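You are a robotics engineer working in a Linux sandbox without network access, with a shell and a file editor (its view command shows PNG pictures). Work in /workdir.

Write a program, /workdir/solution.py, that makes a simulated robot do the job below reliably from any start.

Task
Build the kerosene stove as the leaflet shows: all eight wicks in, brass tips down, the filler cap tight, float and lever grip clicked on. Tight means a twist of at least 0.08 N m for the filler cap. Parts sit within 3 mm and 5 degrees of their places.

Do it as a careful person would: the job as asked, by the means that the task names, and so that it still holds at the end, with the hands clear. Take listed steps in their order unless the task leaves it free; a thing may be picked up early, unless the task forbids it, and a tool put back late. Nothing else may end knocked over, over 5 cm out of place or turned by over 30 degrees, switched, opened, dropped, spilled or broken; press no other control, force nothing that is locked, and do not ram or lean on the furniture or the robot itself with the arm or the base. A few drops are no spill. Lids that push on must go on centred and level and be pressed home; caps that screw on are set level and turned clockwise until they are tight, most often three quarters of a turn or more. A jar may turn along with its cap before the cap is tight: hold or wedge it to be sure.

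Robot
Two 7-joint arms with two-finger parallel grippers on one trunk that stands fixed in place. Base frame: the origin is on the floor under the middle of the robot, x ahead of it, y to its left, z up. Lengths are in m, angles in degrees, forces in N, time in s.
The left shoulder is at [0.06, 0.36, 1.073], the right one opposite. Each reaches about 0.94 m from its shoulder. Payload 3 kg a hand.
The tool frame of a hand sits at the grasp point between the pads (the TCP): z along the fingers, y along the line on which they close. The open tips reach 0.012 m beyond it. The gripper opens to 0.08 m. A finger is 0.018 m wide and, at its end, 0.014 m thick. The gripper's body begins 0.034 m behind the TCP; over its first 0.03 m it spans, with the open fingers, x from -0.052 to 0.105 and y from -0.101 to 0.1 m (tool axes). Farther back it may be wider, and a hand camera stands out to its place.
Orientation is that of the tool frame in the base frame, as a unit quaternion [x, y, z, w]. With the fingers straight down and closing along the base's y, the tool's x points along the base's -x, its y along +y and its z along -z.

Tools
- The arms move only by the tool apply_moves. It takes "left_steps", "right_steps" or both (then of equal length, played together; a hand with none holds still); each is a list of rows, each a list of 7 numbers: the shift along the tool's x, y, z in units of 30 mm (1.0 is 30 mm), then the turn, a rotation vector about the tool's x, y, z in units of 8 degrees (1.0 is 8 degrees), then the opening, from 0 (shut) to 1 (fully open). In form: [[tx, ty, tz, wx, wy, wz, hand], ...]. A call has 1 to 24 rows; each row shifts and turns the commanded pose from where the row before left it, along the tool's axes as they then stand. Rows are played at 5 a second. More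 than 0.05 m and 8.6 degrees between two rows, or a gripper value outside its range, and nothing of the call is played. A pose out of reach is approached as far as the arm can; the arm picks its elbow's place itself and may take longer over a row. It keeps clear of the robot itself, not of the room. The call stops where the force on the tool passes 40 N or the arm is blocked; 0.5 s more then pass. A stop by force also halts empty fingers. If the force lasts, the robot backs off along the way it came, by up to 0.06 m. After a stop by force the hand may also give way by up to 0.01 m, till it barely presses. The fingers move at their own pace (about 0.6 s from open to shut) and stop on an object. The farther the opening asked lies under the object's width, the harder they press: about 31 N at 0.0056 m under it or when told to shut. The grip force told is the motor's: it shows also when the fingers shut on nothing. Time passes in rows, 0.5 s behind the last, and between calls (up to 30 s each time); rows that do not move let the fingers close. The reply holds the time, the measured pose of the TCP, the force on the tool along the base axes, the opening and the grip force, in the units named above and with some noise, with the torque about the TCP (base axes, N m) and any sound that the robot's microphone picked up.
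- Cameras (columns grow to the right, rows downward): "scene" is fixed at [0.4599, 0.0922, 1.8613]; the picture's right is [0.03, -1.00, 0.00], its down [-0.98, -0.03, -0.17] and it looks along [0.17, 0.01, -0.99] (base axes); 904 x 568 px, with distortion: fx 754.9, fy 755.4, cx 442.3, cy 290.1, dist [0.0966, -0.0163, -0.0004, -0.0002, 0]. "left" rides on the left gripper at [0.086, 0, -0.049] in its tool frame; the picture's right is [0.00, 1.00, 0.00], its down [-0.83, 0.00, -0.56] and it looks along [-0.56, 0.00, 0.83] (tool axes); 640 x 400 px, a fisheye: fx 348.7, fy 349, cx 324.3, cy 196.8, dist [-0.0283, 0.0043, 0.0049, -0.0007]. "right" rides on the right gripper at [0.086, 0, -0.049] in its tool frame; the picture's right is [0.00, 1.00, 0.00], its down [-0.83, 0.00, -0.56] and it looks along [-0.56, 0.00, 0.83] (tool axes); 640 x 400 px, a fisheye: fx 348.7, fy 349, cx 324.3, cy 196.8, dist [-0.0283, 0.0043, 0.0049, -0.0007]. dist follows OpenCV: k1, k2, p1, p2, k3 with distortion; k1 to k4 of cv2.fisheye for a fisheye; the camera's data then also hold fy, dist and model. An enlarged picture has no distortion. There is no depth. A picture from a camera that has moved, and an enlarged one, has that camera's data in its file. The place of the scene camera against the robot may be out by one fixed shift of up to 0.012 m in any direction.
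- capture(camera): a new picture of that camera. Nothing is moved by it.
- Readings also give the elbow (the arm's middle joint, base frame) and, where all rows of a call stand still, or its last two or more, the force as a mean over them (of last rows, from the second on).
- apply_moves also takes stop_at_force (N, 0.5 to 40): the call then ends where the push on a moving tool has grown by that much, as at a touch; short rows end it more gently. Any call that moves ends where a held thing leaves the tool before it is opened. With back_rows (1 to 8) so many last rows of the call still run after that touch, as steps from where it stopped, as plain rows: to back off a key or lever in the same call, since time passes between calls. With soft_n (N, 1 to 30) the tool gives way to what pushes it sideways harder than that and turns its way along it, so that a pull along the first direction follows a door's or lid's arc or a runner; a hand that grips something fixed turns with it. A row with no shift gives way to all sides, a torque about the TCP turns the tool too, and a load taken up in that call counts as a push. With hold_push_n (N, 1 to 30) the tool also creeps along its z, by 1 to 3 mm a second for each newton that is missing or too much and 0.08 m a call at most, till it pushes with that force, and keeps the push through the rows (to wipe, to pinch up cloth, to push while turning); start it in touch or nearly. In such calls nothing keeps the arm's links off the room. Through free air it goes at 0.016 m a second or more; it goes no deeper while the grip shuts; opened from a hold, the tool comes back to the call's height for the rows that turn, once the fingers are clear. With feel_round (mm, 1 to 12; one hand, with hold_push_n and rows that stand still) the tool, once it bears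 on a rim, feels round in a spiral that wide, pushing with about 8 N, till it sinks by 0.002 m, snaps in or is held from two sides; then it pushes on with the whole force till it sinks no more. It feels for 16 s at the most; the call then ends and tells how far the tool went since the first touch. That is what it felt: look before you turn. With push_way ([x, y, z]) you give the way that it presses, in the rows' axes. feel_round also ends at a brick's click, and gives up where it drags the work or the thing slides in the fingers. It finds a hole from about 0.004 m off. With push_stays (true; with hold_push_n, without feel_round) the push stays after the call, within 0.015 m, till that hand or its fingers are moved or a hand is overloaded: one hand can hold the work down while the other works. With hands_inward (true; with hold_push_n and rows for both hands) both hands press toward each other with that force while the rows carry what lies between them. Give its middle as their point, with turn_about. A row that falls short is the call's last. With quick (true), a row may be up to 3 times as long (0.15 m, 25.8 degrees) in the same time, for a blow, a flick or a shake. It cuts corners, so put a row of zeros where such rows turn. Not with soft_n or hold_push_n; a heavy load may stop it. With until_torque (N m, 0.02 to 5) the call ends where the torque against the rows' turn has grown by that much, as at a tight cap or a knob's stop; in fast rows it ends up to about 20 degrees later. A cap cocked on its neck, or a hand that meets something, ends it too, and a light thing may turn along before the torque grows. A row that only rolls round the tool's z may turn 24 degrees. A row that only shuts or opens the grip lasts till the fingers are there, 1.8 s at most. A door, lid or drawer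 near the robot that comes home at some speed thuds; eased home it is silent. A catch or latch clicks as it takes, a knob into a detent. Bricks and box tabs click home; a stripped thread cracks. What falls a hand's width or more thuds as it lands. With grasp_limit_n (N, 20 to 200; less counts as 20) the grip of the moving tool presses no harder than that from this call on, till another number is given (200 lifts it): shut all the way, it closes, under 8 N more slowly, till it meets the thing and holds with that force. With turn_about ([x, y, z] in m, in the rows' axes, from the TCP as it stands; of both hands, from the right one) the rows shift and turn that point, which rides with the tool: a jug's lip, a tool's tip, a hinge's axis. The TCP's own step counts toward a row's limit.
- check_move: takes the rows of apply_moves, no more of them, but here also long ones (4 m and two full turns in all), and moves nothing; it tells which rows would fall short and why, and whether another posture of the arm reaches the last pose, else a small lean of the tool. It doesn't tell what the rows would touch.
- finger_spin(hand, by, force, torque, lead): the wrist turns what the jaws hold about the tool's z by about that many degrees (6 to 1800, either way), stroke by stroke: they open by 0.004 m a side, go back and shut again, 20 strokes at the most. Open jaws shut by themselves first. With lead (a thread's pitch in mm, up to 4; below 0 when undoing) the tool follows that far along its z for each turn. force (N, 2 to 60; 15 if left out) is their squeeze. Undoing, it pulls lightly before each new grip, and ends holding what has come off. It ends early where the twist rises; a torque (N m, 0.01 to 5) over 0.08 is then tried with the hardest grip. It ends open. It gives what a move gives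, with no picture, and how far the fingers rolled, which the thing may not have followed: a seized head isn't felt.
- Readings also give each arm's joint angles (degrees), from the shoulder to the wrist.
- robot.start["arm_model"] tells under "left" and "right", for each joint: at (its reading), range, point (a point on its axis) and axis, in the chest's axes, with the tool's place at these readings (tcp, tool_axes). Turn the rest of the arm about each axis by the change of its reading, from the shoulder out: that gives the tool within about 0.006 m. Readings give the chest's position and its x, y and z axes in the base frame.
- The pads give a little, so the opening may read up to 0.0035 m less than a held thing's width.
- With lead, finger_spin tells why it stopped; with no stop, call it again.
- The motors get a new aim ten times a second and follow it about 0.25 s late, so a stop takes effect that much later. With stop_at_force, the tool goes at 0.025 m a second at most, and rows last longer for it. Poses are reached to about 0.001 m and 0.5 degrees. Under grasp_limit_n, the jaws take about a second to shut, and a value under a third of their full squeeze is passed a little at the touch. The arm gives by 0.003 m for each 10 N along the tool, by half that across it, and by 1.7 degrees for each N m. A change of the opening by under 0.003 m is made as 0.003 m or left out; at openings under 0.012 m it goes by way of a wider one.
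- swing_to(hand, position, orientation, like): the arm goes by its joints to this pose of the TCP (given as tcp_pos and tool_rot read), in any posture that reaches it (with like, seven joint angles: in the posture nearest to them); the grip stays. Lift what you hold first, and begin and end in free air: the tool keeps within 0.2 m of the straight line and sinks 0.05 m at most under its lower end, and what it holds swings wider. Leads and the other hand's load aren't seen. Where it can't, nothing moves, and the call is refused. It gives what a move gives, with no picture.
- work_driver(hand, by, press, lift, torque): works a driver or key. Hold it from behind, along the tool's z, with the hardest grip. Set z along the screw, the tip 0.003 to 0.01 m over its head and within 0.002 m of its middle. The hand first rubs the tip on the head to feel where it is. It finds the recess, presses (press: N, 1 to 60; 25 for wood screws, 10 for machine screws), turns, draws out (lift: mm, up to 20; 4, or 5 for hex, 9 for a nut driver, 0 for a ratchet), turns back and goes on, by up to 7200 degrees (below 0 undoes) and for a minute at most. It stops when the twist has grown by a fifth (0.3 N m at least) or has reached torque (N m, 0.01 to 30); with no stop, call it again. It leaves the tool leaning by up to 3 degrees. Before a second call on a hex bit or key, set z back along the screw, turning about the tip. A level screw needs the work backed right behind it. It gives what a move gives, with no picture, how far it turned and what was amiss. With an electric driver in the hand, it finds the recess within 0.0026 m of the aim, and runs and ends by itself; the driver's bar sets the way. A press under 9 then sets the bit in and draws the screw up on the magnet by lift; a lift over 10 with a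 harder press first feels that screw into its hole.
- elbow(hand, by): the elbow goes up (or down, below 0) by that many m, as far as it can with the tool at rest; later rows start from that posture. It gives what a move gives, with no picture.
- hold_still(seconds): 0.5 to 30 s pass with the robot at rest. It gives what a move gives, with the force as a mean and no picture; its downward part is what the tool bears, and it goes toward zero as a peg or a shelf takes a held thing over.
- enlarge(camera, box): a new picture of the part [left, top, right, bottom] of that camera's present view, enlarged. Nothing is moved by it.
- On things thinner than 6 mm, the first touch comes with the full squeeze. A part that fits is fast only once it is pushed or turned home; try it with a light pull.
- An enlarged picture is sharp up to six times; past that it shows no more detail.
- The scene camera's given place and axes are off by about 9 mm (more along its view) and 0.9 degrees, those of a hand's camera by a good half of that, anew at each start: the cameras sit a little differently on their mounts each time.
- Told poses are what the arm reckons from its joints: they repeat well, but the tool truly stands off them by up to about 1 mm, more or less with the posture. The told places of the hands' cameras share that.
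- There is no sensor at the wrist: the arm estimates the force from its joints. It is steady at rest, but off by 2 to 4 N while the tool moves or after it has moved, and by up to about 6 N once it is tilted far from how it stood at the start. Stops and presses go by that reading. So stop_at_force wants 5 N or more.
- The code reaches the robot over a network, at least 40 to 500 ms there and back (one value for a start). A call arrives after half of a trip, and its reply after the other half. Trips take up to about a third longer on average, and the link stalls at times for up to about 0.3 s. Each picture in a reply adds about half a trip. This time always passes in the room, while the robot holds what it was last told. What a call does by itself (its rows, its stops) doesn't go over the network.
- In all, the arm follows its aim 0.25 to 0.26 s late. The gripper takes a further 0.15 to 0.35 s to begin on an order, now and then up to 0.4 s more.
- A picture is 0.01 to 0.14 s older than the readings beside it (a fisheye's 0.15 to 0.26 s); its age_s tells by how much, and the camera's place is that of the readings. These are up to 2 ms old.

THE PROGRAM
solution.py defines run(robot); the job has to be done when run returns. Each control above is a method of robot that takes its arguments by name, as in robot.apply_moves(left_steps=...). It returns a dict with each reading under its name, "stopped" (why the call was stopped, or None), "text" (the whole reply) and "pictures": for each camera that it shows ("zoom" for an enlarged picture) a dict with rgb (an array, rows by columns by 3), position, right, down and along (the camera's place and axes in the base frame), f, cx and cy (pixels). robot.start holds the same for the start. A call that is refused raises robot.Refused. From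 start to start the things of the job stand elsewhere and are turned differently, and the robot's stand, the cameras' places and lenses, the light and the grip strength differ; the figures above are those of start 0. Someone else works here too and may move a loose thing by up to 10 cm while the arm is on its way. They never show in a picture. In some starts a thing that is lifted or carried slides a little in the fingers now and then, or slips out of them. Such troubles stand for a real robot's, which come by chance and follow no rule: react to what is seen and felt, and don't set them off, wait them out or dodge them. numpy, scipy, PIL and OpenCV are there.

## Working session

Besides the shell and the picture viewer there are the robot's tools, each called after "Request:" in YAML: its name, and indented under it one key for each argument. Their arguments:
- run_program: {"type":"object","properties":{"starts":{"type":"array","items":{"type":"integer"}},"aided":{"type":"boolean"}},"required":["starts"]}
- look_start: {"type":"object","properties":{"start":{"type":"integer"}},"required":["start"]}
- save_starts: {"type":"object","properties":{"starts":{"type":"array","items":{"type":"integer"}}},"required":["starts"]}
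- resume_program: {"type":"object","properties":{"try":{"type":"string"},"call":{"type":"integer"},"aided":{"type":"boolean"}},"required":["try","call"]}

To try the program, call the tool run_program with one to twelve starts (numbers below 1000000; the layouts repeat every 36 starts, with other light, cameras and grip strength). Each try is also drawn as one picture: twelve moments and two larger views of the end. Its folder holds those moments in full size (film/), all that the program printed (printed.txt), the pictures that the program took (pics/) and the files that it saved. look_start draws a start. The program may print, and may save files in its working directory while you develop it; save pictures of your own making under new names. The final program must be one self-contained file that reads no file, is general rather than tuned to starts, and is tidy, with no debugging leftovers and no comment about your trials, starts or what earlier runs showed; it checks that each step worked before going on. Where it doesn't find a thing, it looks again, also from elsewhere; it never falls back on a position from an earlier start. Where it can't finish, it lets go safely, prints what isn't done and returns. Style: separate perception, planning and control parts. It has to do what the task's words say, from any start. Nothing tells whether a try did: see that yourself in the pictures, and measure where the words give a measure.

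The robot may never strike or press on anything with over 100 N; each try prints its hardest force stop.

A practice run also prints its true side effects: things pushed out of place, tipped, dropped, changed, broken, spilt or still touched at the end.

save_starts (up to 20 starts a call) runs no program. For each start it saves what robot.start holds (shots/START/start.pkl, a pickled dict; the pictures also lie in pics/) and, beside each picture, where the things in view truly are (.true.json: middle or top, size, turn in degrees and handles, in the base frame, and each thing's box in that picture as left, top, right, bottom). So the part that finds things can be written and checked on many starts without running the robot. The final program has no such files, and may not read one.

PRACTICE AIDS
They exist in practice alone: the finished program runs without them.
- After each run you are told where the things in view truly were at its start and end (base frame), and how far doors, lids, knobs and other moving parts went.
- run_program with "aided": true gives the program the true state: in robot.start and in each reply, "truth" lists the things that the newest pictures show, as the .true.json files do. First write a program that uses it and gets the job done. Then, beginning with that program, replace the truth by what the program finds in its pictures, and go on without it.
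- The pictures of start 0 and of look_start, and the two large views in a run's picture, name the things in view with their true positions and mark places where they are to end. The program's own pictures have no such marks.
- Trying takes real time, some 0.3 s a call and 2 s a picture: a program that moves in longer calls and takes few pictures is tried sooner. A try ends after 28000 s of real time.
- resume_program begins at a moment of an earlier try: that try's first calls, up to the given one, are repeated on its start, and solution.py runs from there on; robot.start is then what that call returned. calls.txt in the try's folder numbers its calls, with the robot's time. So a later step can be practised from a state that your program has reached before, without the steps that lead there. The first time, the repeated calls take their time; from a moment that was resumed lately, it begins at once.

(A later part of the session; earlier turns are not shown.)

Request:
run_program:
  starts: [216,217,218,220,221,222,225,227,232,234,242,249]
  aided: true

```text
start 216: the program ran to its end; ended at 1249 s after 897 calls; force stops 0; side effects: none; picture: runs/028_start216/film.png
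truly, at the start (base frame, m): stove wick middle [0.571, 0.332, 0.797], turned -90.0 degrees; stove wick middle [0.609, 0.332, 0.797], turned -90.0 degrees; stove wick middle [0.571, 0.294, 0.797], turned -90.0 degrees; stove wick middle [0.609, 0.294, 0.797], turned -90.0 degrees; stove wick middle [0.571, 0.256, 0.797], turned -90.0 degrees; stove wick middle [0.609, 0.256, 0.797], turned -90.0 degrees; stove wick middle [0.571, 0.218, 0.797], turned -90.0 degrees; stove wick middle [0.609, 0.218, 0.797], turned -90.0 degrees; inner sleeve middle [0.591, -0.151, 0.796], turned 88.0 degrees; outer sleeve middle [0.77, -0.12, 0.794], turned -90.0 degrees; heat jacket middle [0.746, -0.304, 0.792], turned -176.0 degrees; flame plate middle [0.605, -0.299, 0.761], turned 145.0 degrees; pot stand middle [0.758, 0.394, 0.821], turned 126.0 degrees; filler cap middle [0.508, 0.185, 0.755], turned -94.0 degrees; oil float middle [0.597, 0.038, 0.762], turned 86.0 degrees; lever grip middle [0.517, 0.112, 0.762], turned 22.0 degrees
truly, at the end (base frame, m): stove wick middle [0.7, 0.086, 0.805], turned -72.0 degrees; stove wick middle [0.779, 0.054, 0.805], turned -80.0 degrees; stove wick middle [0.724, 0.108, 0.805], turned -60.0 degrees; stove wick middle [0.755, 0.031, 0.805], turned -130.0 degrees; stove wick middle [0.756, 0.108, 0.805], turned -151.0 degrees; stove wick middle [0.723, 0.031, 0.805], turned -140.0 degrees; stove wick middle [0.779, 0.085, 0.805], turned -140.0 degrees; stove wick middle [0.701, 0.054, 0.805], turned -101.0 degrees; inner sleeve middle [0.739, 0.07, 0.868], turned 127.0 degrees; outer sleeve middle [0.739, 0.069, 0.859], turned -80.0 degrees; heat jacket middle [0.74, 0.07, 0.85], turned 115.0 degrees; flame plate middle [0.74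, 0.071, 0.917], turned -8.0 degrees; pot stand middle [0.739, 0.069, 0.873], turned 150.0 degrees; filler cap middle [0.655, 0.07, 0.811], turned 63.0 degrees; oil float middle [0.781, -0.003, 0.819], turned -143.0 degrees; lever grip middle [0.797, 0.168, 0.82], turned 61.0 degrees
The stove is built.
cpu 138 MB 218

start 217: the program ran to its end; ended at 1272 s after 968 calls; force stops 0; side effects: none; picture: runs/028_start217/film.png
truly, at the start (base frame, m): stove wick middle [0.671, 0.282, 0.797], turned -90.0 degrees; stove wick middle [0.709, 0.282, 0.797], turned -90.0 degrees; stove wick middle [0.671, 0.244, 0.797], turned -90.0 degrees; stove wick middle [0.709, 0.244, 0.797], turned -90.0 degrees; stove wick middle [0.671, 0.206, 0.797], turned -90.0 degrees; stove wick middle [0.709, 0.206, 0.797], turned -90.0 degrees; stove wick middle [0.671, 0.168, 0.797], turned -90.0 degrees; stove wick middle [0.709, 0.168, 0.797], turned -90.0 degrees; inner sleeve middle [0.62, -0.134, 0.796], turned 71.0 degrees; outer sleeve middle [0.87, -0.17, 0.794], turned -90.0 degrees; heat jacket middle [0.86, -0.33, 0.792], turned -90.0 degrees; flame plate middle [0.65, -0.31, 0.761], turned 73.0 degrees; pot stand middle [0.853, 0.285, 0.821], turned -90.0 degrees; filler cap middle [0.605, 0.209, 0.754], turned -57.0 degrees; oil float middle [0.707, 0.033, 0.762], turned -166.0 degrees; lever grip middle [0.66, 0.117, 0.762], turned -15.0 degrees
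truly, at the end (base frame, m): stove wick middle [0.801, 0.037, 0.805], turned 49.0 degrees; stove wick middle [0.878, 0.004, 0.805], turned 140.0 degrees; stove wick middle [0.824, 0.059, 0.805], turned -160.0 degrees; stove wick middle [0.856, -0.018, 0.805], turned -110.0 degrees; stove wick middle [0.856, 0.059, 0.805], turned -150.0 degrees; stove wick middle [0.824, -0.018, 0.805], turned -140.0 degrees; stove wick middle [0.879, 0.035, 0.805], turned 170.0 degrees; stove wick middle [0.801, 0.005, 0.805], turned 89.0 degrees; inner sleeve middle [0.84, 0.021, 0.868], turned 58.0 degrees; outer sleeve middle [0.84, 0.019, 0.859], turned -101.0 degrees; heat jacket middle [0.84, 0.019, 0.85], turned -89.0 degrees; flame plate middle [0.841, 0.021, 0.917], turned -148.0 degrees; pot stand middle [0.84, 0.021, 0.873], turned -90.0 degrees; filler cap middle [0.756, 0.021, 0.811], turned 107.0 degrees; oil float middle [0.881, -0.053, 0.819], turned -138.0 degrees; lever grip middle [0.898, 0.119, 0.82], turned -155.0 degrees
Taking stock: the heat jacket is no longer where it was
The stove is built.
cpu 174 MB 217

start 218: the program ran to its end; ended at 1772 s after 1058 calls; force stops 0; side effects: none; picture: runs/028_start218/film.png
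truly, at the start (base frame, m): stove wick middle [0.571, 0.182, 0.797], turned -90.0 degrees; stove wick middle [0.609, 0.182, 0.797], turned -90.0 degrees; stove wick middle [0.571, 0.144, 0.797], turned -90.0 degrees; stove wick middle [0.609, 0.144, 0.797], turned -90.0 degrees; stove wick middle [0.571, 0.106, 0.797], turned -90.0 degrees; stove wick middle [0.609, 0.106, 0.797], turned -90.0 degrees; stove wick middle [0.571, 0.068, 0.797], turned -90.0 degrees; stove wick middle [0.609, 0.068, 0.797], turned -90.0 degrees; inner sleeve middle [0.562, -0.298, 0.796], turned -81.0 degrees; outer sleeve middle [0.77, -0.27, 0.794], turned -90.0 degrees; heat jacket middle [0.739, -0.408, 0.792], turned -90.0 degrees; flame plate middle [0.585, -0.425, 0.761], turned 17.0 degrees; pot stand middle [0.754, 0.231, 0.821], turned 113.0 degrees; filler cap middle [0.56, 0.026, 0.758], turned 1.0 degrees; oil float middle [0.605, -0.004, 0.762], turned -39.0 degrees; lever grip middle [0.49, 0.074, 0.751], turned 80.0 degrees
truly, at the end (base frame, m): stove wick middle [0.702, -0.063, 0.805], turned -131.0 degrees; stove wick middle [0.778, -0.096, 0.805], turned -103.0 degrees; stove wick middle [0.725, -0.041, 0.805], turned -122.0 degrees; stove wick middle [0.755, -0.119, 0.805], turned -147.0 degrees; stove wick middle [0.757, -0.041, 0.805], turned -139.0 degrees; stove wick middle [0.724, -0.118, 0.805], turned -133.0 degrees; stove wick middle [0.779, -0.065, 0.805], turned -138.0 degrees; stove wick middle [0.7, -0.095, 0.805], turned -110.0 degrees; inner sleeve middle [0.74, -0.08, 0.868], turned -11.0 degrees; outer sleeve middle [0.741, -0.079, 0.859], turned -59.0 degrees; heat jacket middle [0.74, -0.079, 0.85], turned -40.0 degrees; flame plate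 middle [0.741, -0.08, 0.917], turned 100.0 degrees; pot stand middle [0.74, -0.08, 0.873], turned 30.0 degrees; filler cap middle [0.656, -0.079, 0.811], turned -90.0 degrees; oil float middle [0.781, -0.153, 0.819], turned 90.0 degrees; lever grip middle [0.798, 0.018, 0.82], turned 152.0 degrees
The stove is built.
cpu 180 MB 216

start 220: the program ran to its end; ended at 1273 s after 979 calls; force stops 0; side effects: none; picture: runs/028_start220/film.png
truly, at the start (base frame, m): stove wick middle [0.471, 0.282, 0.797], turned -90.0 degrees; stove wick middle [0.509, 0.282, 0.797], turned -90.0 degrees; stove wick middle [0.471, 0.244, 0.797], turned -90.0 degrees; stove wick middle [0.509, 0.244, 0.797], turned -90.0 degrees; stove wick middle [0.471, 0.206, 0.797], turned -90.0 degrees; stove wick middle [0.509, 0.206, 0.797], turned -90.0 degrees; stove wick middle [0.471, 0.168, 0.797], turned -90.0 degrees; stove wick middle [0.509, 0.168, 0.797], turned -90.0 degrees; inner sleeve middle [0.421, -0.084, 0.796], turned -173.0 degrees; outer sleeve middle [0.67, -0.17, 0.794], turned -90.0 degrees; heat jacket middle [0.684, -0.33, 0.792], turned -94.0 degrees; flame plate middle [0.523, -0.346, 0.761], turned -17.0 degrees; pot stand middle [0.64, 0.297, 0.821], turned 6.0 degrees; filler cap middle [0.53, -0.126, 0.758], turned 103.0 degrees; oil float middle [0.498, -0.036, 0.762], turned 48.0 degrees; lever grip middle [0.439, 0.053, 0.762], turned -64.0 degrees
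truly, at the end (base frame, m): stove wick middle [0.601, 0.037, 0.805], turned -143.0 degrees; stove wick middle [0.678, 0.004, 0.805], turned -103.0 degrees; stove wick middle [0.624, 0.059, 0.805], turned -92.0 degrees; stove wick middle [0.655, -0.019, 0.805], turned -110.0 degrees; stove wick middle [0.656, 0.059, 0.805], turned -111.0 degrees; stove wick middle [0.623, -0.019, 0.805], turned -91.0 degrees; stove wick middle [0.678, 0.036, 0.805], turned -141.0 degrees; stove wick middle [0.6, 0.004, 0.805], turned -90.0 degrees; inner sleeve middle [0.639, 0.021, 0.868], turned -54.0 degrees; outer sleeve middle [0.639, 0.021, 0.859], turned -61.0 degrees; heat jacket middle [0.64, 0.021, 0.85], turned -46.0 degrees; flame plate middle [0.64, 0.02, 0.917], turned -28.0 degrees; pot stand middle [0.64, 0.02, 0.873], turned 29.0 degrees; filler cap middle [0.555, 0.021, 0.811], turned 86.0 degrees; oil float middle [0.681, -0.053, 0.819], turned -39.0 degrees; lever grip middle [0.697, 0.119, 0.82], turned -135.0 degrees
The stove is built.
cpu 148 MB 218

start 221: the program ran to its end; ended at 1467 s after 943 calls; force stops 0; side effects: none; picture: runs/028_start221/film.png
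truly, at the start (base frame, m): stove wick middle [0.621, 0.332, 0.797], turned -90.0 degrees; stove wick middle [0.659, 0.332, 0.797], turned -90.0 degrees; stove wick middle [0.621, 0.294, 0.797], turned -90.0 degrees; stove wick middle [0.659, 0.294, 0.797], turned -90.0 degrees; stove wick middle [0.621, 0.256, 0.797], turned -90.0 degrees; stove wick middle [0.659, 0.256, 0.797], turned -90.0 degrees; stove wick middle [0.621, 0.218, 0.797], turned -90.0 degrees; stove wick middle [0.659, 0.218, 0.797], turned -90.0 degrees; inner sleeve middle [0.698, -0.096, 0.796], turned -176.0 degrees; outer sleeve middle [0.852, -0.143, 0.794], turned -97.0 degrees; heat jacket middle [0.81, -0.28, 0.792], turned -90.0 degrees; flame plate middle [0.606, -0.197, 0.761], turned 35.0 degrees; pot stand middle [0.786, 0.364, 0.821], turned 171.0 degrees; filler cap middle [0.567, -0.007, 0.758], turned 73.0 degrees; oil float middle [0.638, 0.037, 0.762], turned -160.0 degrees; lever grip middle [0.589, -0.102, 0.762], turned -150.0 degrees
truly, at the end (base frame, m): stove wick middle [0.752, 0.087, 0.805], turned -58.0 degrees; stove wick middle [0.829, 0.054, 0.805], turned -130.0 degrees; stove wick middle [0.774, 0.109, 0.805], turned -61.0 degrees; stove wick middle [0.806, 0.031, 0.805], turned -141.0 degrees; stove wick middle [0.807, 0.109, 0.805], turned -61.0 degrees; stove wick middle [0.773, 0.032, 0.805], turned -61.0 degrees; stove wick middle [0.829, 0.086, 0.805], turned 70.0 degrees; stove wick middle [0.751, 0.055, 0.805], turned -61.0 degrees; inner sleeve middle [0.79, 0.07, 0.868], turned -157.0 degrees; outer sleeve middle [0.789, 0.069, 0.859], turned -79.0 degrees; heat jacket middle [0.789, 0.071, 0.85], turned -111.0 degrees; flame plate middle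 [0.79, 0.069, 0.917], turned 55.0 degrees; pot stand middle [0.79, 0.07, 0.873], turned 149.0 degrees; filler cap middle [0.706, 0.071, 0.811], turned 74.0 degrees; oil float middle [0.831, -0.003, 0.819], turned -110.0 degrees; lever grip middle [0.848, 0.168, 0.82], turned -146.0 degrees
Planning anew: the float has shifted
The stove is built.
cpu 144 MB 216

start 222: the program ran to its end; ended at 1215 s after 933 calls; force stops 0; side effects: none; picture: runs/028_start222/film.png
truly, at the start (base frame, m): stove wick middle [0.521, 0.182, 0.797], turned -90.0 degrees; stove wick middle [0.559, 0.182, 0.797], turned -90.0 degrees; stove wick middle [0.521, 0.144, 0.797], turned -90.0 degrees; stove wick middle [0.559, 0.144, 0.797], turned -90.0 degrees; stove wick middle [0.521, 0.106, 0.797], turned -90.0 degrees; stove wick middle [0.559, 0.106, 0.797], turned -90.0 degrees; stove wick middle [0.521, 0.068, 0.797], turned -90.0 degrees; stove wick middle [0.559, 0.068, 0.797], turned -90.0 degrees; inner sleeve middle [0.597, -0.24, 0.796], turned 124.0 degrees; outer sleeve middle [0.72, -0.27, 0.794], turned -90.0 degrees; heat jacket middle [0.71, -0.43, 0.792], turned -90.0 degrees; flame plate middle [0.521, -0.439, 0.761], turned -68.0 degrees; pot stand middle [0.704, 0.205, 0.821], turned 22.0 degrees; filler cap middle [0.471, 0.152, 0.758], turned 43.0 degrees; oil float middle [0.562, -0.139, 0.762], turned 1.0 degrees; lever grip middle [0.477, -0.211, 0.762], turned 54.0 degrees
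truly, at the end (base frame, m): stove wick middle [0.652, -0.065, 0.805], turned -91.0 degrees; stove wick middle [0.729, -0.097, 0.805], turned -101.0 degrees; stove wick middle [0.675, -0.042, 0.805], turned -91.0 degrees; stove wick middle [0.707, -0.12, 0.805], turned -90.0 degrees; stove wick middle [0.707, -0.042, 0.805], turned -91.0 degrees; stove wick middle [0.674, -0.119, 0.805], turned -110.0 degrees; stove wick middle [0.729, -0.065, 0.805], turned -82.0 degrees; stove wick middle [0.652, -0.096, 0.805], turned -90.0 degrees; inner sleeve middle [0.691, -0.081, 0.868], turned 164.0 degrees; outer sleeve middle [0.691, -0.081, 0.859], turned -61.0 degrees; heat jacket middle [0.691, -0.08, 0.85], turned -81.0 degrees; flame plate middle [0.69, -0.081, 0.917], turned 12.0 degrees; pot stand middle [0.69, -0.081, 0.873], turned 30.0 degrees; filler cap middle [0.607, -0.08, 0.811], turned 32.0 degrees; oil float middle [0.732, -0.154, 0.819], turned -67.0 degrees; lever grip middle [0.748, 0.018, 0.82], turned 148.0 degrees
The stove is built.
cpu 168 MB 217

start 225: the program ran to its end; ended at 1440 s after 853 calls; force stops 0; side effects: none; picture: runs/028_start225/film.png
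truly, at the start (base frame, m): stove wick middle [0.621, 0.332, 0.797], turned -90.0 degrees; stove wick middle [0.659, 0.332, 0.797], turned -90.0 degrees; stove wick middle [0.621, 0.294, 0.797], turned -90.0 degrees; stove wick middle [0.659, 0.294, 0.797], turned -90.0 degrees; stove wick middle [0.621, 0.256, 0.797], turned -90.0 degrees; stove wick middle [0.659, 0.256, 0.797], turned -90.0 degrees; stove wick middle [0.621, 0.218, 0.797], turned -90.0 degrees; stove wick middle [0.659, 0.218, 0.797], turned -90.0 degrees; inner sleeve middle [0.613, -0.082, 0.796], turned -45.0 degrees; outer sleeve middle [0.82, -0.12, 0.794], turned -90.0 degrees; heat jacket middle [0.826, -0.302, 0.792], turned 27.0 degrees; flame plate middle [0.645, -0.276, 0.761], turned -25.0 degrees; pot stand middle [0.803, 0.335, 0.821], turned -90.0 degrees; filler cap middle [0.586, 0.107, 0.758], turned 87.0 degrees; oil float middle [0.64, -0.01, 0.765], turned -90.0 degrees; lever grip middle [0.571, 0.221, 0.762], turned 54.0 degrees
truly, at the end (base frame, m): stove wick middle [0.752, 0.086, 0.805], turned -150.0 degrees; stove wick middle [0.828, 0.053, 0.805], turned -102.0 degrees; stove wick middle [0.774, 0.108, 0.805], turned -151.0 degrees; stove wick middle [0.806, 0.031, 0.805], turned -128.0 degrees; stove wick middle [0.806, 0.108, 0.805], turned -90.0 degrees; stove wick middle [0.773, 0.031, 0.805], turned -177.0 degrees; stove wick middle [0.829, 0.086, 0.805], turned -143.0 degrees; stove wick middle [0.751, 0.054, 0.805], turned -136.0 degrees; inner sleeve middle [0.79, 0.069, 0.868], turned -45.0 degrees; outer sleeve middle [0.79, 0.07, 0.859], turned -70.0 degrees; heat jacket middle [0.79, 0.069, 0.85], turned 109.0 degrees; flame plate middle [0.79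, 0.069, 0.917], turned 115.0 degrees; pot stand middle [0.789, 0.07, 0.873], turned -90.0 degrees; filler cap middle [0.706, 0.07, 0.811], turned 52.0 degrees; oil float middle [0.832, -0.003, 0.819], turned 50.0 degrees; lever grip middle [0.847, 0.168, 0.82], turned 69.0 degrees
The stove is built.
cpu 127 MB 217

start 227: the program ran to its end; ended at 1568 s after 978 calls; force stops 1, the hardest at 40 N; side effects: none; picture: runs/028_start227/film.png
truly, at the start (base frame, m): stove wick middle [0.471, 0.282, 0.797], turned -90.0 degrees; stove wick middle [0.509, 0.282, 0.797], turned -90.0 degrees; stove wick middle [0.471, 0.244, 0.797], turned -90.0 degrees; stove wick middle [0.509, 0.244, 0.797], turned -90.0 degrees; stove wick middle [0.471, 0.206, 0.797], turned -90.0 degrees; stove wick middle [0.509, 0.206, 0.797], turned -90.0 degrees; stove wick middle [0.471, 0.168, 0.797], turned -90.0 degrees; stove wick middle [0.509, 0.168, 0.797], turned -90.0 degrees; inner sleeve middle [0.54, -0.143, 0.796], turned -124.0 degrees; outer sleeve middle [0.67, -0.17, 0.794], turned -90.0 degrees; heat jacket middle [0.66, -0.33, 0.792], turned -90.0 degrees; flame plate middle [0.481, -0.339, 0.761], turned -111.0 degrees; pot stand middle [0.653, 0.285, 0.821], turned -90.0 degrees; filler cap middle [0.527, 0.348, 0.758], turned 102.0 degrees; oil float middle [0.505, 0.12, 0.762], turned 38.0 degrees; lever grip middle [0.448, -0.179, 0.762], turned -125.0 degrees
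truly, at the end (base frame, m): stove wick middle [0.6, 0.035, 0.805], turned -71.0 degrees; stove wick middle [0.678, 0.004, 0.805], turned -110.0 degrees; stove wick middle [0.623, 0.059, 0.805], turned -71.0 degrees; stove wick middle [0.656, -0.019, 0.805], turned -99.0 degrees; stove wick middle [0.656, 0.059, 0.805], turned -70.0 degrees; stove wick middle [0.623, -0.019, 0.805], turned -70.0 degrees; stove wick middle [0.678, 0.037, 0.805], turned -60.0 degrees; stove wick middle [0.6, 0.003, 0.805], turned -80.0 degrees; inner sleeve middle [0.64, 0.02, 0.868], turned -124.0 degrees; outer sleeve middle [0.639, 0.02, 0.859], turned -59.0 degrees; heat jacket middle [0.639, 0.02, 0.85], turned -40.0 degrees; flame plate middle [0.64, 0.02, 0.917], turned -133.0 degrees; pot stand middle [0.639, 0.02, 0.873], turned -90.0 degrees; filler cap middle [0.555, 0.02, 0.811], turned 154.0 degrees; oil float middle [0.681, -0.053, 0.819], turned -81.0 degrees; lever grip middle [0.696, 0.119, 0.82], turned -45.0 degrees
Taking stock: the flame plate is no longer where it was
The stove is built.
cpu 156 MB 215

start 232: the program ran to its end; ended at 1247 s after 878 calls; force stops 0; side effects: none; picture: runs/028_start232/film.png
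truly, at the start (base frame, m): stove wick middle [0.521, 0.182, 0.797], turned -90.0 degrees; stove wick middle [0.559, 0.182, 0.797], turned -90.0 degrees; stove wick middle [0.521, 0.144, 0.797], turned -90.0 degrees; stove wick middle [0.559, 0.144, 0.797], turned -90.0 degrees; stove wick middle [0.521, 0.106, 0.797], turned -90.0 degrees; stove wick middle [0.559, 0.106, 0.797], turned -90.0 degrees; stove wick middle [0.521, 0.068, 0.797], turned -90.0 degrees; stove wick middle [0.559, 0.068, 0.797], turned -90.0 degrees; inner sleeve middle [0.483, -0.085, 0.796], turned 36.0 degrees; outer sleeve middle [0.72, -0.27, 0.794], turned -90.0 degrees; heat jacket middle [0.694, -0.478, 0.792], turned -82.0 degrees; flame plate middle [0.503, -0.363, 0.761], turned 57.0 degrees; pot stand middle [0.723, 0.256, 0.821], turned -120.0 degrees; filler cap middle [0.487, -0.272, 0.758], turned -69.0 degrees; oil float middle [0.54, -0.16, 0.765], turned -90.0 degrees; lever grip middle [0.662, 0.07, 0.762], turned 98.0 degrees
truly, at the end (base frame, m): stove wick middle [0.651, -0.064, 0.805], turned -130.0 degrees; stove wick middle [0.728, -0.096, 0.805], turned -90.0 degrees; stove wick middle [0.674, -0.04, 0.805], turned -112.0 degrees; stove wick middle [0.705, -0.119, 0.805], turned -130.0 degrees; stove wick middle [0.706, -0.041, 0.805], turned -122.0 degrees; stove wick middle [0.673, -0.118, 0.805], turned -130.0 degrees; stove wick middle [0.729, -0.064, 0.805], turned -111.0 degrees; stove wick middle [0.651, -0.096, 0.805], turned -121.0 degrees; inner sleeve middle [0.689, -0.08, 0.868], turned -14.0 degrees; outer sleeve middle [0.69, -0.08, 0.859], turned -81.0 degrees; heat jacket middle [0.689, -0.08, 0.85], turned -73.0 degrees; flame plate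 middle [0.689, -0.08, 0.917], turned 125.0 degrees; pot stand middle [0.689, -0.08, 0.873], turned 150.0 degrees; filler cap middle [0.605, -0.079, 0.811], turned -109.0 degrees; oil float middle [0.731, -0.153, 0.819], turned -131.0 degrees; lever grip middle [0.748, 0.018, 0.82], turned 106.0 degrees
Planning anew: the wick has shifted
Planning anew: the wick has shifted
Planning anew: the wick has shifted
Planning anew: the wick has shifted
The stove is built.
cpu 121 MB 217

start 234: the program ran to its end; ended at 1528 s after 907 calls; force stops 0; side effects: none; picture: runs/028_start234/film.png
truly, at the start (base frame, m): stove wick middle [0.571, 0.132, 0.797], turned -90.0 degrees; stove wick middle [0.609, 0.132, 0.797], turned -90.0 degrees; stove wick middle [0.571, 0.094, 0.797], turned -90.0 degrees; stove wick middle [0.609, 0.094, 0.797], turned -90.0 degrees; stove wick middle [0.571, 0.056, 0.797], turned -90.0 degrees; stove wick middle [0.609, 0.056, 0.797], turned -90.0 degrees; stove wick middle [0.571, 0.018, 0.797], turned -90.0 degrees; stove wick middle [0.609, 0.018, 0.797], turned -90.0 degrees; inner sleeve middle [0.669, -0.324, 0.796], turned -89.0 degrees; outer sleeve middle [0.77, -0.32, 0.794], turned -90.0 degrees; heat jacket middle [0.76, -0.48, 0.792], turned -90.0 degrees; flame plate middle [0.604, -0.443, 0.761], turned -160.0 degrees; pot stand middle [0.753, 0.135, 0.821], turned -90.0 degrees; filler cap middle [0.553, -0.257, 0.758], turned -98.0 degrees; oil float middle [0.59, -0.21, 0.765], turned -90.0 degrees; lever grip middle [0.496, -0.028, 0.751], turned 90.0 degrees
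truly, at the end (base frame, m): stove wick middle [0.701, -0.113, 0.805], turned -131.0 degrees; stove wick middle [0.778, -0.146, 0.805], turned -131.0 degrees; stove wick middle [0.724, -0.09, 0.805], turned -121.0 degrees; stove wick middle [0.755, -0.168, 0.805], turned -131.0 degrees; stove wick middle [0.755, -0.09, 0.805], turned -80.0 degrees; stove wick middle [0.723, -0.168, 0.805], turned -120.0 degrees; stove wick middle [0.778, -0.114, 0.805], turned -71.0 degrees; stove wick middle [0.701, -0.145, 0.805], turned -120.0 degrees; inner sleeve middle [0.74, -0.129, 0.868], turned -50.0 degrees; outer sleeve middle [0.74, -0.129, 0.859], turned -92.0 degrees; heat jacket middle [0.739, -0.129, 0.85], turned -40.0 degrees; flame plate middle [0.74, -0.129, 0.917], turned -101.0 degrees; pot stand middle [0.739, -0.129, 0.873], turned -90.0 degrees; filler cap middle [0.656, -0.128, 0.811], turned -76.0 degrees; oil float middle [0.781, -0.202, 0.819], turned -131.0 degrees; lever grip middle [0.798, -0.031, 0.82], turned 176.0 degrees
Taking stock: the pot stand is no longer where it was
The stove is built.
cpu 161 MB 216

start 242: the program ran to its end; ended at 1352 s after 910 calls; force stops 0; side effects: none; picture: runs/028_start242/film.png
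truly, at the start (base frame, m): stove wick middle [0.471, 0.132, 0.797], turned -90.0 degrees; stove wick middle [0.509, 0.132, 0.797], turned -90.0 degrees; stove wick middle [0.471, 0.094, 0.797], turned -90.0 degrees; stove wick middle [0.509, 0.094, 0.797], turned -90.0 degrees; stove wick middle [0.471, 0.056, 0.797], turned -90.0 degrees; stove wick middle [0.509, 0.056, 0.797], turned -90.0 degrees; stove wick middle [0.471, 0.018, 0.797], turned -90.0 degrees; stove wick middle [0.509, 0.018, 0.797], turned -90.0 degrees; inner sleeve middle [0.477, -0.293, 0.796], turned -23.0 degrees; outer sleeve middle [0.672, -0.365, 0.794], turned 35.0 degrees; heat jacket middle [0.656, -0.52, 0.792], turned -1.0 degrees; flame plate middle [0.479, -0.506, 0.761], turned -125.0 degrees; pot stand middle [0.625, 0.195, 0.821], turned -87.0 degrees; filler cap middle [0.407, -0.088, 0.754], turned -74.0 degrees; oil float middle [0.49, -0.21, 0.765], turned -90.0 degrees; lever grip middle [0.541, 0.058, 0.762], turned 10.0 degrees
truly, at the end (base frame, m): stove wick middle [0.601, -0.113, 0.805], turned -137.0 degrees; stove wick middle [0.679, -0.146, 0.805], turned -140.0 degrees; stove wick middle [0.624, -0.09, 0.805], turned -137.0 degrees; stove wick middle [0.655, -0.168, 0.805], turned -140.0 degrees; stove wick middle [0.657, -0.091, 0.805], turned -131.0 degrees; stove wick middle [0.624, -0.168, 0.805], turned -130.0 degrees; stove wick middle [0.678, -0.114, 0.805], turned -120.0 degrees; stove wick middle [0.601, -0.146, 0.805], turned -120.0 degrees; inner sleeve middle [0.64, -0.13, 0.868], turned -43.0 degrees; outer sleeve middle [0.639, -0.129, 0.859], turned 14.0 degrees; heat jacket middle [0.641, -0.13, 0.85], turned 9.0 degrees; flame plate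 middle [0.64, -0.13, 0.917], turned -123.0 degrees; pot stand middle [0.64, -0.129, 0.873], turned -90.0 degrees; filler cap middle [0.556, -0.129, 0.811], turned 129.0 degrees; oil float middle [0.682, -0.203, 0.819], turned -139.0 degrees; lever grip middle [0.698, -0.031, 0.82], turned 112.0 degrees
The stove is built.
cpu 154 MB 217

start 249: the program ran to its end; ended at 1354 s after 1000 calls; force stops 0; side effects: none; picture: runs/028_start249/film.png
truly, at the start (base frame, m): stove wick middle [0.371, 0.132, 0.797], turned -90.0 degrees; stove wick middle [0.409, 0.132, 0.797], turned -90.0 degrees; stove wick middle [0.371, 0.094, 0.797], turned -90.0 degrees; stove wick middle [0.409, 0.094, 0.797], turned -90.0 degrees; stove wick middle [0.371, 0.056, 0.797], turned -90.0 degrees; stove wick middle [0.409, 0.056, 0.797], turned -90.0 degrees; stove wick middle [0.371, 0.018, 0.797], turned -90.0 degrees; stove wick middle [0.409, 0.018, 0.797], turned -90.0 degrees; inner sleeve middle [0.318, -0.327, 0.796], turned 60.0 degrees; outer sleeve middle [0.57, -0.32, 0.794], turned -90.0 degrees; heat jacket middle [0.56, -0.48, 0.792], turned -90.0 degrees; flame plate middle [0.402, -0.442, 0.761], turned 156.0 degrees; pot stand middle [0.556, 0.154, 0.821], turned -18.0 degrees; filler cap middle [0.349, -0.033, 0.758], turned 37.0 degrees; oil float middle [0.413, -0.167, 0.762], turned 172.0 degrees; lever grip middle [0.442, 0.01, 0.762], turned -162.0 degrees
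truly, at the end (base frame, m): stove wick middle [0.501, -0.115, 0.805], turned -139.0 degrees; stove wick middle [0.579, -0.146, 0.805], turned -150.0 degrees; stove wick middle [0.524, -0.091, 0.805], turned -140.0 degrees; stove wick middle [0.556, -0.169, 0.805], turned -150.0 degrees; stove wick middle [0.556, -0.092, 0.805], turned -130.0 degrees; stove wick middle [0.524, -0.169, 0.805], turned -134.0 degrees; stove wick middle [0.579, -0.114, 0.805], turned -139.0 degrees; stove wick middle [0.501, -0.147, 0.805], turned -130.0 degrees; inner sleeve middle [0.54, -0.131, 0.868], turned 90.0 degrees; outer sleeve middle [0.539, -0.131, 0.859], turned -50.0 degrees; heat jacket middle [0.54, -0.13, 0.85], turned -90.0 degrees; flame plate middle [0.539, -0.131, 0.917], turned -132.0 degrees; pot stand middle [0.54, -0.13, 0.873], turned -90.0 degrees; filler cap middle [0.456, -0.131, 0.811], turned -43.0 degrees; oil float middle [0.582, -0.203, 0.819], turned -29.0 degrees; lever grip middle [0.597, -0.031, 0.82], turned -159.0 degrees
The stove is built.
cpu 192 MB 218
```

```bash
cd /workdir && cp -r src tmp/src_028; grep -n -i 'force\b\|stop' runs/028_start227/log.txt | grep -v 'stop_at' | head -20; grep -v '^ ' runs/028_start227/log.txt | cut -c1-220 | head -70
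```

```text
875:  839 apply r  n1 t1354.7 [0.6068, -0.0193, 0.9081] yaw-40 tilt0 q[9, 30, 25, 105, -16, 48, -98] F[0.1, -0.6, -0.3] Tz0.01 w0.0062 STOP stopped in row 1 (right hand): the force on the tool passed its limit at 40 N (the readings are from after the stop); the commanded pose is now the me  
CAL right [-2.3, 0.1, -0.6, 0.1, -0.1, 0.2] [640.2, 19.9, 750.8, 0.0, 0.0, 0.3] 0.6 True
CAL left [1.1, 0.1, 2.8, 0.4, 0.4, 0.1] [640.3, 20.2, 751.2, 0.0, 0.0, 0.1] 0.24 True
FOUND mat [0.79] [0] [585.88, 19.68, 750.78] 
FOUND wick block [0.82, 0.51, 0.29, 0.25, 0.26, 0.22] [0, 0, 0, 0, 0, 0] [489.98, 224.67, 773.43] 
FOUND pot stand [0.83, 0.24] [0, 0] [652.77, 285.12, 820.68] [true1: err [-0.2, 0.1, -0.3] tilt 0 vs 0.0]
FOUND heat jacket [0.83, 0.31] [0, 0] [660.64, -329.71, 791.78] [true1: err [0.6, 0.3, -0.2] tilt 0 vs 0.0]
FOUND outer sleeve [0.85] [0] [670.76, -169.68, 794.28] [true1: err [0.8, 0.3, 0.3] tilt 0 vs 0.0]
FOUND flame plate [0.87, 0.47, 0.35, 0.46] [0, 0, 0, 3] [481.9, -339.68, 760.78] [true1: err [0.9, -0.7, -0.2] tilt 0 vs 0.0]
FOUND inner sleeve [0.84, 0.12, 0.19, 0.12] [0, 0, 0, 0] [540.42, -143.36, 795.78] [true1: err [0.4, -0.4, -0.2] tilt 0 vs 0.0]
VIEWS lever grip [65, 72, 78]
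FOUND lever grip [0.86, 0.67, 0.86, 0.86, 0.86, 0.86] [0, 178, 0, 0, 0, 0] [448.5, -179.04, 762.28] [true1: err [0.5, -0.0, 0.3] tilt 0 vs 0.0]
VIEWS filler cap [84, 90, 96]
FOUND filler cap [0.47, 0.78, 0.78, 0.78, 0.79, 0.78] [175, 0, 0, 0, 0, 0] [527.27, 348.3, 757.78] [true1: err [0.3, 0.3, -0.2] tilt 0 vs 0.0]
VIEWS float [104, 110, 117]
FOUND float [0.77, 0.77, 0.47, 0.28, 0.23, 0.25] [96, 96, 130, 25, 96, 29] [505.64, 119.55, 762.35] [true1: err [0.6, -0.4, 0.3] tilt 96 vs 96.4]
MOVE lever grip lever grip left 1.8 70/20>150/20 final=True
CONFIRM lever grip 0.88 () moved [-0.1, -0.6, -0.0] by 0.0 yaw 0.0 [true1: err [0.4, -0.6, 0.3] tilt 0 vs 0.0]
TANK tank 0.84 () moved [-0.0, -0.3, 0.0] by 0.0 yaw -0.3 
HELD lever grip 0.81 (2,) moved [0.0, 0.0, 0.5] by 0.5 yaw -0.0 [true1: err [0.6, -0.0, 0.2] tilt 0 vs 0.6]
PRESSED -2.4 [-3.8, 3.0, 16.2] True
TANK tank 0.85 () moved [-0.0, -0.1, 0.0] by 0.0 yaw 0.0 
SEAT lever grip 0.86 (2,) moved [-0.1, 0.3, -0.6] by 1.3 yaw 9.9 [true1: err [0.4, -0.2, -0.7] tilt 0 vs 1.1]
DONE lever grip [0.25, 0.39, -1.1] 1.06 True
MOVE float SHOVE right 0.5 [-67.61, -18.12, 0.0] -75/-10 w0.08
CONFIRM float 0.79 () moved [-1.0, 1.6, -0.0] by 0.7 yaw -0.7 [true1: err [0.6, -0.9, 0.3] tilt 96 vs 96.4]
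VIEWS float [179, 185, 191]
FOUND float [0.75, 0.24, 0.21, 0.31, 0.26, 0.33] [96, 28, 17, 39, 24, 74] [439.41, 109.96, 762.26] [true1: err [0.4, -0.0, 0.3] tilt 96 vs 96.2]
MOVE float float right 5.6 16/9>140/10 final=False
CONFIRM float 0.79 () moved [-0.0, 0.2, -0.0] by 0.4 yaw -0.4 [true1: err [0.4, 0.1, 0.3] tilt 96 vs 96.2]
HELD float 0.74 (2,) moved [-0.3, 0.3, -0.1] by 0.3 yaw -0.0 [true1: err [0.6, -0.6, 0.1] tilt 95 vs 94.7]
VIEWS float [224, 233, 239]
FOUND float [0.74, 0.73, 0.3, 0.67, 0.31, 0.25] [97, 97, 93, 101, 85, 92] [445.6, -56.6, 762.3] [true1: err [0.6, -0.6, 0.3] tilt 96 vs 97.2]
MOVE float float right 8.0 -39/49>-50/-48 final=True
CONFIRM float 0.71 () moved [0.0, 0.3, -0.0] by 0.5 yaw -0.5 [true1: err [0.6, -0.4, 0.3] tilt 96 vs 97.2]
TANK tank 0.65 () moved [0.1, -0.1, 0.0] by 0.0 yaw 0.2 
HELD float 0.72 (2,) moved [-0.1, 0.2, 0.2] by 0.6 yaw -0.1 [true1: err [0.1, 0.1, 0.4] tilt 1 vs 0.2]
PRESSED -2.3 [-2.6, 1.2, 22.6] True
TANK tank 0.73 () moved [0.3, -0.1, -0.0] by 0.0 yaw 0.2 
SEAT float 0.6 (2,) moved [-0.3, -0.3, 0.1] by 0.6 yaw -130.1 [true1: err [0.7, 0.2, 0.2] tilt 0 vs 0.9]
DONE float [-0.43, 0.15, -0.19] 0.87 True
MOVE filler cap filler cap left 4.9 115/-20>-160/-20 final=True
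CONFIRM filler cap 0.75 () moved [0.7, -1.5, -0.0] by 0.0 yaw -0.0 [true1: err [1.0, -1.2, -0.2] tilt 0 vs 0.0]
TANK tank 0.7 () moved [0.1, -0.0, -0.0] by 0.0 yaw -0.4 
HELD filler cap 0.75 (2,) moved [-0.4, -0.1, -0.3] by 0.1 yaw -0.0 [true1: err [1.7, 0.0, 0.4] tilt 0 vs 0.5]
TANK tank 0.68 () moved [-0.5, 0.2, -0.0] by 0.0 yaw 0.3 
SEAT filler cap 0.72 (2,) moved [-0.1, 0.2, -0.3] by 0.3 yaw 139.7 [true1: err [0.5, -0.3, 0.0] tilt 0 vs 0.5]
DONE filler cap [0.24, 0.59, 3.65] 0.51 False
TANK tank 0.8 () moved [-0.4, -0.0, -0.0] by 0.0 yaw -0.1 
SEAT filler cap 0.77 (2,) moved [-0.2, -0.6, -0.7] by 0.5 yaw 0.0 [true1: err [0.9, -0.7, 0.3] tilt 0 vs 0.7]
STROKES 180 [0.07, 0.02, 2.92] 0.71 -0.03 [0.04, -0.05, -0.07]
TANK tank 0.8 () moved [0.1, 0.1, 0.0] by 0.0 yaw 0.1 
SEAT filler cap 0.77 (2,) moved [0.2, -0.0, -1.1] by 0.3 yaw -0.0 [true1: err [1.3, -0.8, 0.2] tilt 0 vs 0.4]
STROKES 360 [0.3, -0.02, 1.79] 0.44 -0.0 [-0.05, -0.02, -0.05]
TANK tank 0.79 () moved [-0.6, -0.2, -0.0] by 0.0 yaw 0.0 
SEAT filler cap 0.77 (2,) moved [-0.0, 0.1, -0.9] by 0.3 yaw 0.0 [true1: err [0.7, -0.9, 0.2] tilt 0 vs 0.6]
STROKES 540 [0.29, 0.1, 0.85] 0.63 0.02 [-0.0, -0.01, -0.01]
TANK tank 0.8 () moved [0.5, -0.0, 0.0] by 0.0 yaw -0.1 
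SEAT filler cap 0.77 (2,) moved [-0.1, -0.2, -1.0] by 0.1 yaw -0.0 [true1: err [1.1, -1.0, 0.3] tilt 0 vs 0.5]
STROKES 720 [0.22, -0.07, -0.13] 0.5 0.02 [0.08, 0.02, -0.05]
TANK tank 0.79 () moved [0.2, 0.1, 0.0] by 0.0 yaw -0.0 
SEAT filler cap 0.77 (2,) moved [-0.0, -0.0, -0.1] by 0.1 yaw 0.0 [true1: err [1.2, -0.9, 0.1] tilt 0 vs 0.5]
STROKES 900 [0.18, -0.07, -0.27] 0.47 0.14 [0.17, 0.05, 0.16]
MOVE wick wick left 0.4 -150/0>-120/0 final=True
CONFIRM wick 0.81 () moved [0.2, 0.7, 0.0] by 0.0 yaw 0.0 [true1: err [-0.1, -0.3, -0.4] tilt 0 vs 0.0]
TANK tank 0.85 () moved [-0.5, -0.2, 0.0] by 0.0 yaw -0.1 
HELD wick 0.75 (2,) moved [-0.3, -0.3, 0.1] by 0.5 yaw -0.0 [true1: err [0.1, 0.2, -0.6] tilt 1 vs 0.9]
TANK tank 0.84 () moved [-0.1, 0.2, 0.0] by 0.0 yaw 0.0 
SEAT wick 0.66 (2,) moved [-0.5, -0.0, -30.1] by 0.4 yaw -30.3 [true1: err [-0.1, -0.8, 0.1] tilt 0 vs 0.3]
DONE wick [-0.25, 0.5, 0.09] 0.28 False
MOVE wick wick left 0.5 -140/0>-120/0 final=True
```

```bash
cd /workdir && grep -v '^ ' runs/028_start232/log.txt | cut -c1-220 | grep -n -B3 -A3 'shifted' | head -70; sed -n 120,191p src/z_dev.py
```

```text
74-DONE wick [0.06, 0.82, 0.02] 0.19 False
75-MOVE wick wick right 0.3 50/-0>9/0 final=True
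76-CONFIRM wick 0.65 () moved [-1.3, -2.5, 0.0] by 0.0 yaw 0.0 [true1: err [-0.4, 0.3, -0.5] tilt 0 vs 0.0]
77:## Planning anew: the wick has shifted
78-MOVE wick wick right 0.2 50/-0>9/0 final=True
79-CONFIRM wick 0.62 () moved [0.1, 0.3, 0.0] by 0.0 yaw 0.0 [true1: err [-0.3, 0.6, -0.5] tilt 0 vs 0.0]
80-TANK tank 0.82 () moved [0.3, 0.2, 0.0] by 0.0 yaw -0.1 
--
91-DONE wick [0.09, -0.57, -0.24] 0.17 False
92-MOVE wick wick right 0.3 30/-0>-11/0 final=True
93-CONFIRM wick 0.63 () moved [-0.3, -2.9, 0.0] by 0.0 yaw 0.0 [true1: err [-0.3, 0.8, -0.5] tilt 0 vs 0.0]
94:## Planning anew: the wick has shifted
95-MOVE wick wick right 0.2 30/-0>-11/0 final=True
96-CONFIRM wick 0.61 () moved [-0.2, -0.2, 0.0] by 0.0 yaw 0.0 [true1: err [-0.5, 0.6, -0.5] tilt 0 vs 0.0]
97-TANK tank 0.77 () moved [0.1, 0.2, 0.0] by 0.0 yaw -0.0 
--
101-DONE wick [-0.18, 0.19, 0.15] 0.48 False
102-MOVE wick wick right 0.5 -10/-0>-51/0 final=True
103-CONFIRM wick 0.57 () moved [-0.5, -2.7, 0.0] by 0.0 yaw 0.0 [true1: err [-0.0, 0.9, -0.5] tilt 0 vs 0.0]
104:## Planning anew: the wick has shifted
105-MOVE wick wick right 0.2 -10/-0>-51/0 final=True
106-CONFIRM wick 0.6 () moved [-0.3, -0.0, 0.0] by 0.0 yaw 0.0 [true1: err [-0.4, 0.8, -0.5] tilt 0 vs 0.0]
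107-TANK tank 0.74 () moved [0.1, -0.2, -0.0] by 0.0 yaw 0.0 
--
111-DONE wick [0.04, -0.06, -0.0] 0.23 False
112-MOVE wick wick right 0.5 -120/0>-121/-0 final=True
113-CONFIRM wick 0.63 () moved [-1.5, -3.0, 0.0] by 0.0 yaw 0.0 [true1: err [-0.5, 0.2, -0.5] tilt 0 vs 0.0]
114:## Planning anew: the wick has shifted
115-MOVE wick wick right 0.1 -120/0>-121/-0 final=True
116-CONFIRM wick 0.64 () moved [0.4, 0.5, 0.0] by 0.0 yaw 0.0 [true1: err [-0.1, 0.6, -0.5] tilt 0 vs 0.0]
117-TANK tank 0.74 () moved [-0.2, -0.2, 0.0] by 0.0 yaw -0.0 
                r = getattr(self._r, name)(**kw)
            except self.Refused as e:
                note(len(_REC), name, "REFUSED", e)
                keep((name, kw, "refused"))
                raise
            slim = dict(r)
            if r.get("pictures"):
                slim["pictures"] = {k: dict(p, rgb=cv2.imencode(".png", p["rgb"], [cv2.IMWRITE_PNG_COMPRESSION, 1])[1]) for k, p in r["pictures"].items()}
            keep((name, kw, slim))
            _STATE[len(_REC) - 1] = snapshot()
            for t in r.get("truth") or []:
                TRUTH[t["name"]] = {len(_REC): TRUTH.get(t["name"], {}).get(len(_REC), []) + [t]}
            h = kw.get("hand") or kw.get("camera") or ("left" if "left_steps" in kw else "right")
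            opts = {k: v for k, v in kw.items() if not k.endswith("_steps") and k not in ("hand", "camera", "position", "orientation", "like", "seconds")}
            text = ""
            if name in ("apply_moves", "swing_to"):
                T = frame(Rotation.from_quat(r[h + "_tool_rot"]).as_matrix(), r[h + "_tcp_pos"])
                text = f"n{len(kw.get(h + '_steps', []))} t{r['t']} {r[h + '_tcp_pos']} yaw{heading(T):.0f} tilt{np.degrees(np.arcsin(T[2, 0])):.0f} q{np.round(r[h + '_joint angles']).astype(int).tolist()} F{r[h + '_wrist_force']} Tz{r[h + '_torque'][2]} w{r[h + '_gripper_width']}"
            if name == "check_move":
                text = str({k: v for k, v in r.items() if "short" in k})[:400]
            if name != "hold_still" and (name != "check_move" or len(text) > 2):
                note(" ", len(_REC) - 1, name[:5], h[0], opts or "", text, ("STOP " + r["stopped"][:150]) if r.get("stopped") else "", ("HEARD " + str(r["heard"])) if r.get("heard") else "", f"cpu{cpu:.1f}" if cpu > 1 else "")
            self._t = time.process_time()
            return r
        return call


_view_init = View.__init__


def _vinit(self, *a):
    _view_init(self, *a)
    self.index = len(_REC) - 1


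View.__init__ = _vinit
_run = run


def resumed(robot, name, call):
    rec = load_rec(f"/workdir/runs/{name}/rec.pkl")
    states = pickle.load(open(f"/workdir/runs/{name}/state.pkl", "rb"))
    now, robot.start = robot.start, rec[0][2]
    _REC[:] = []
    _FILE.seek(0)
    _FILE.truncate()
    for entry in rec[:call + 1]:
        keep(entry)
    _STATE.update({k: v for k, v in states.items() if k <= call})
    job = Job(robot)
    restore(job, states[call])
    while "left_tcp_pos" not in rec[call][2]:
        call -= 1
    for a in job.arms:
        a.read(rec[call][2])
    return job


def stock_only(self):
    self.lookout.get_bearings()
    self.lookout.take_stock()


def run(robot):
    try:
        _run(Tap(robot))
    except Exception:
        note(traceback.format_exc())
        builtins.print(traceback.format_exc()[-700:])
    finally:
        pickle.dump(_STATE, open("state.pkl", "wb"))
        builtins.print("cpu", round(time.process_time()), "MB", __import__("resource").getrusage(0).ru_maxrss // 1024)
```

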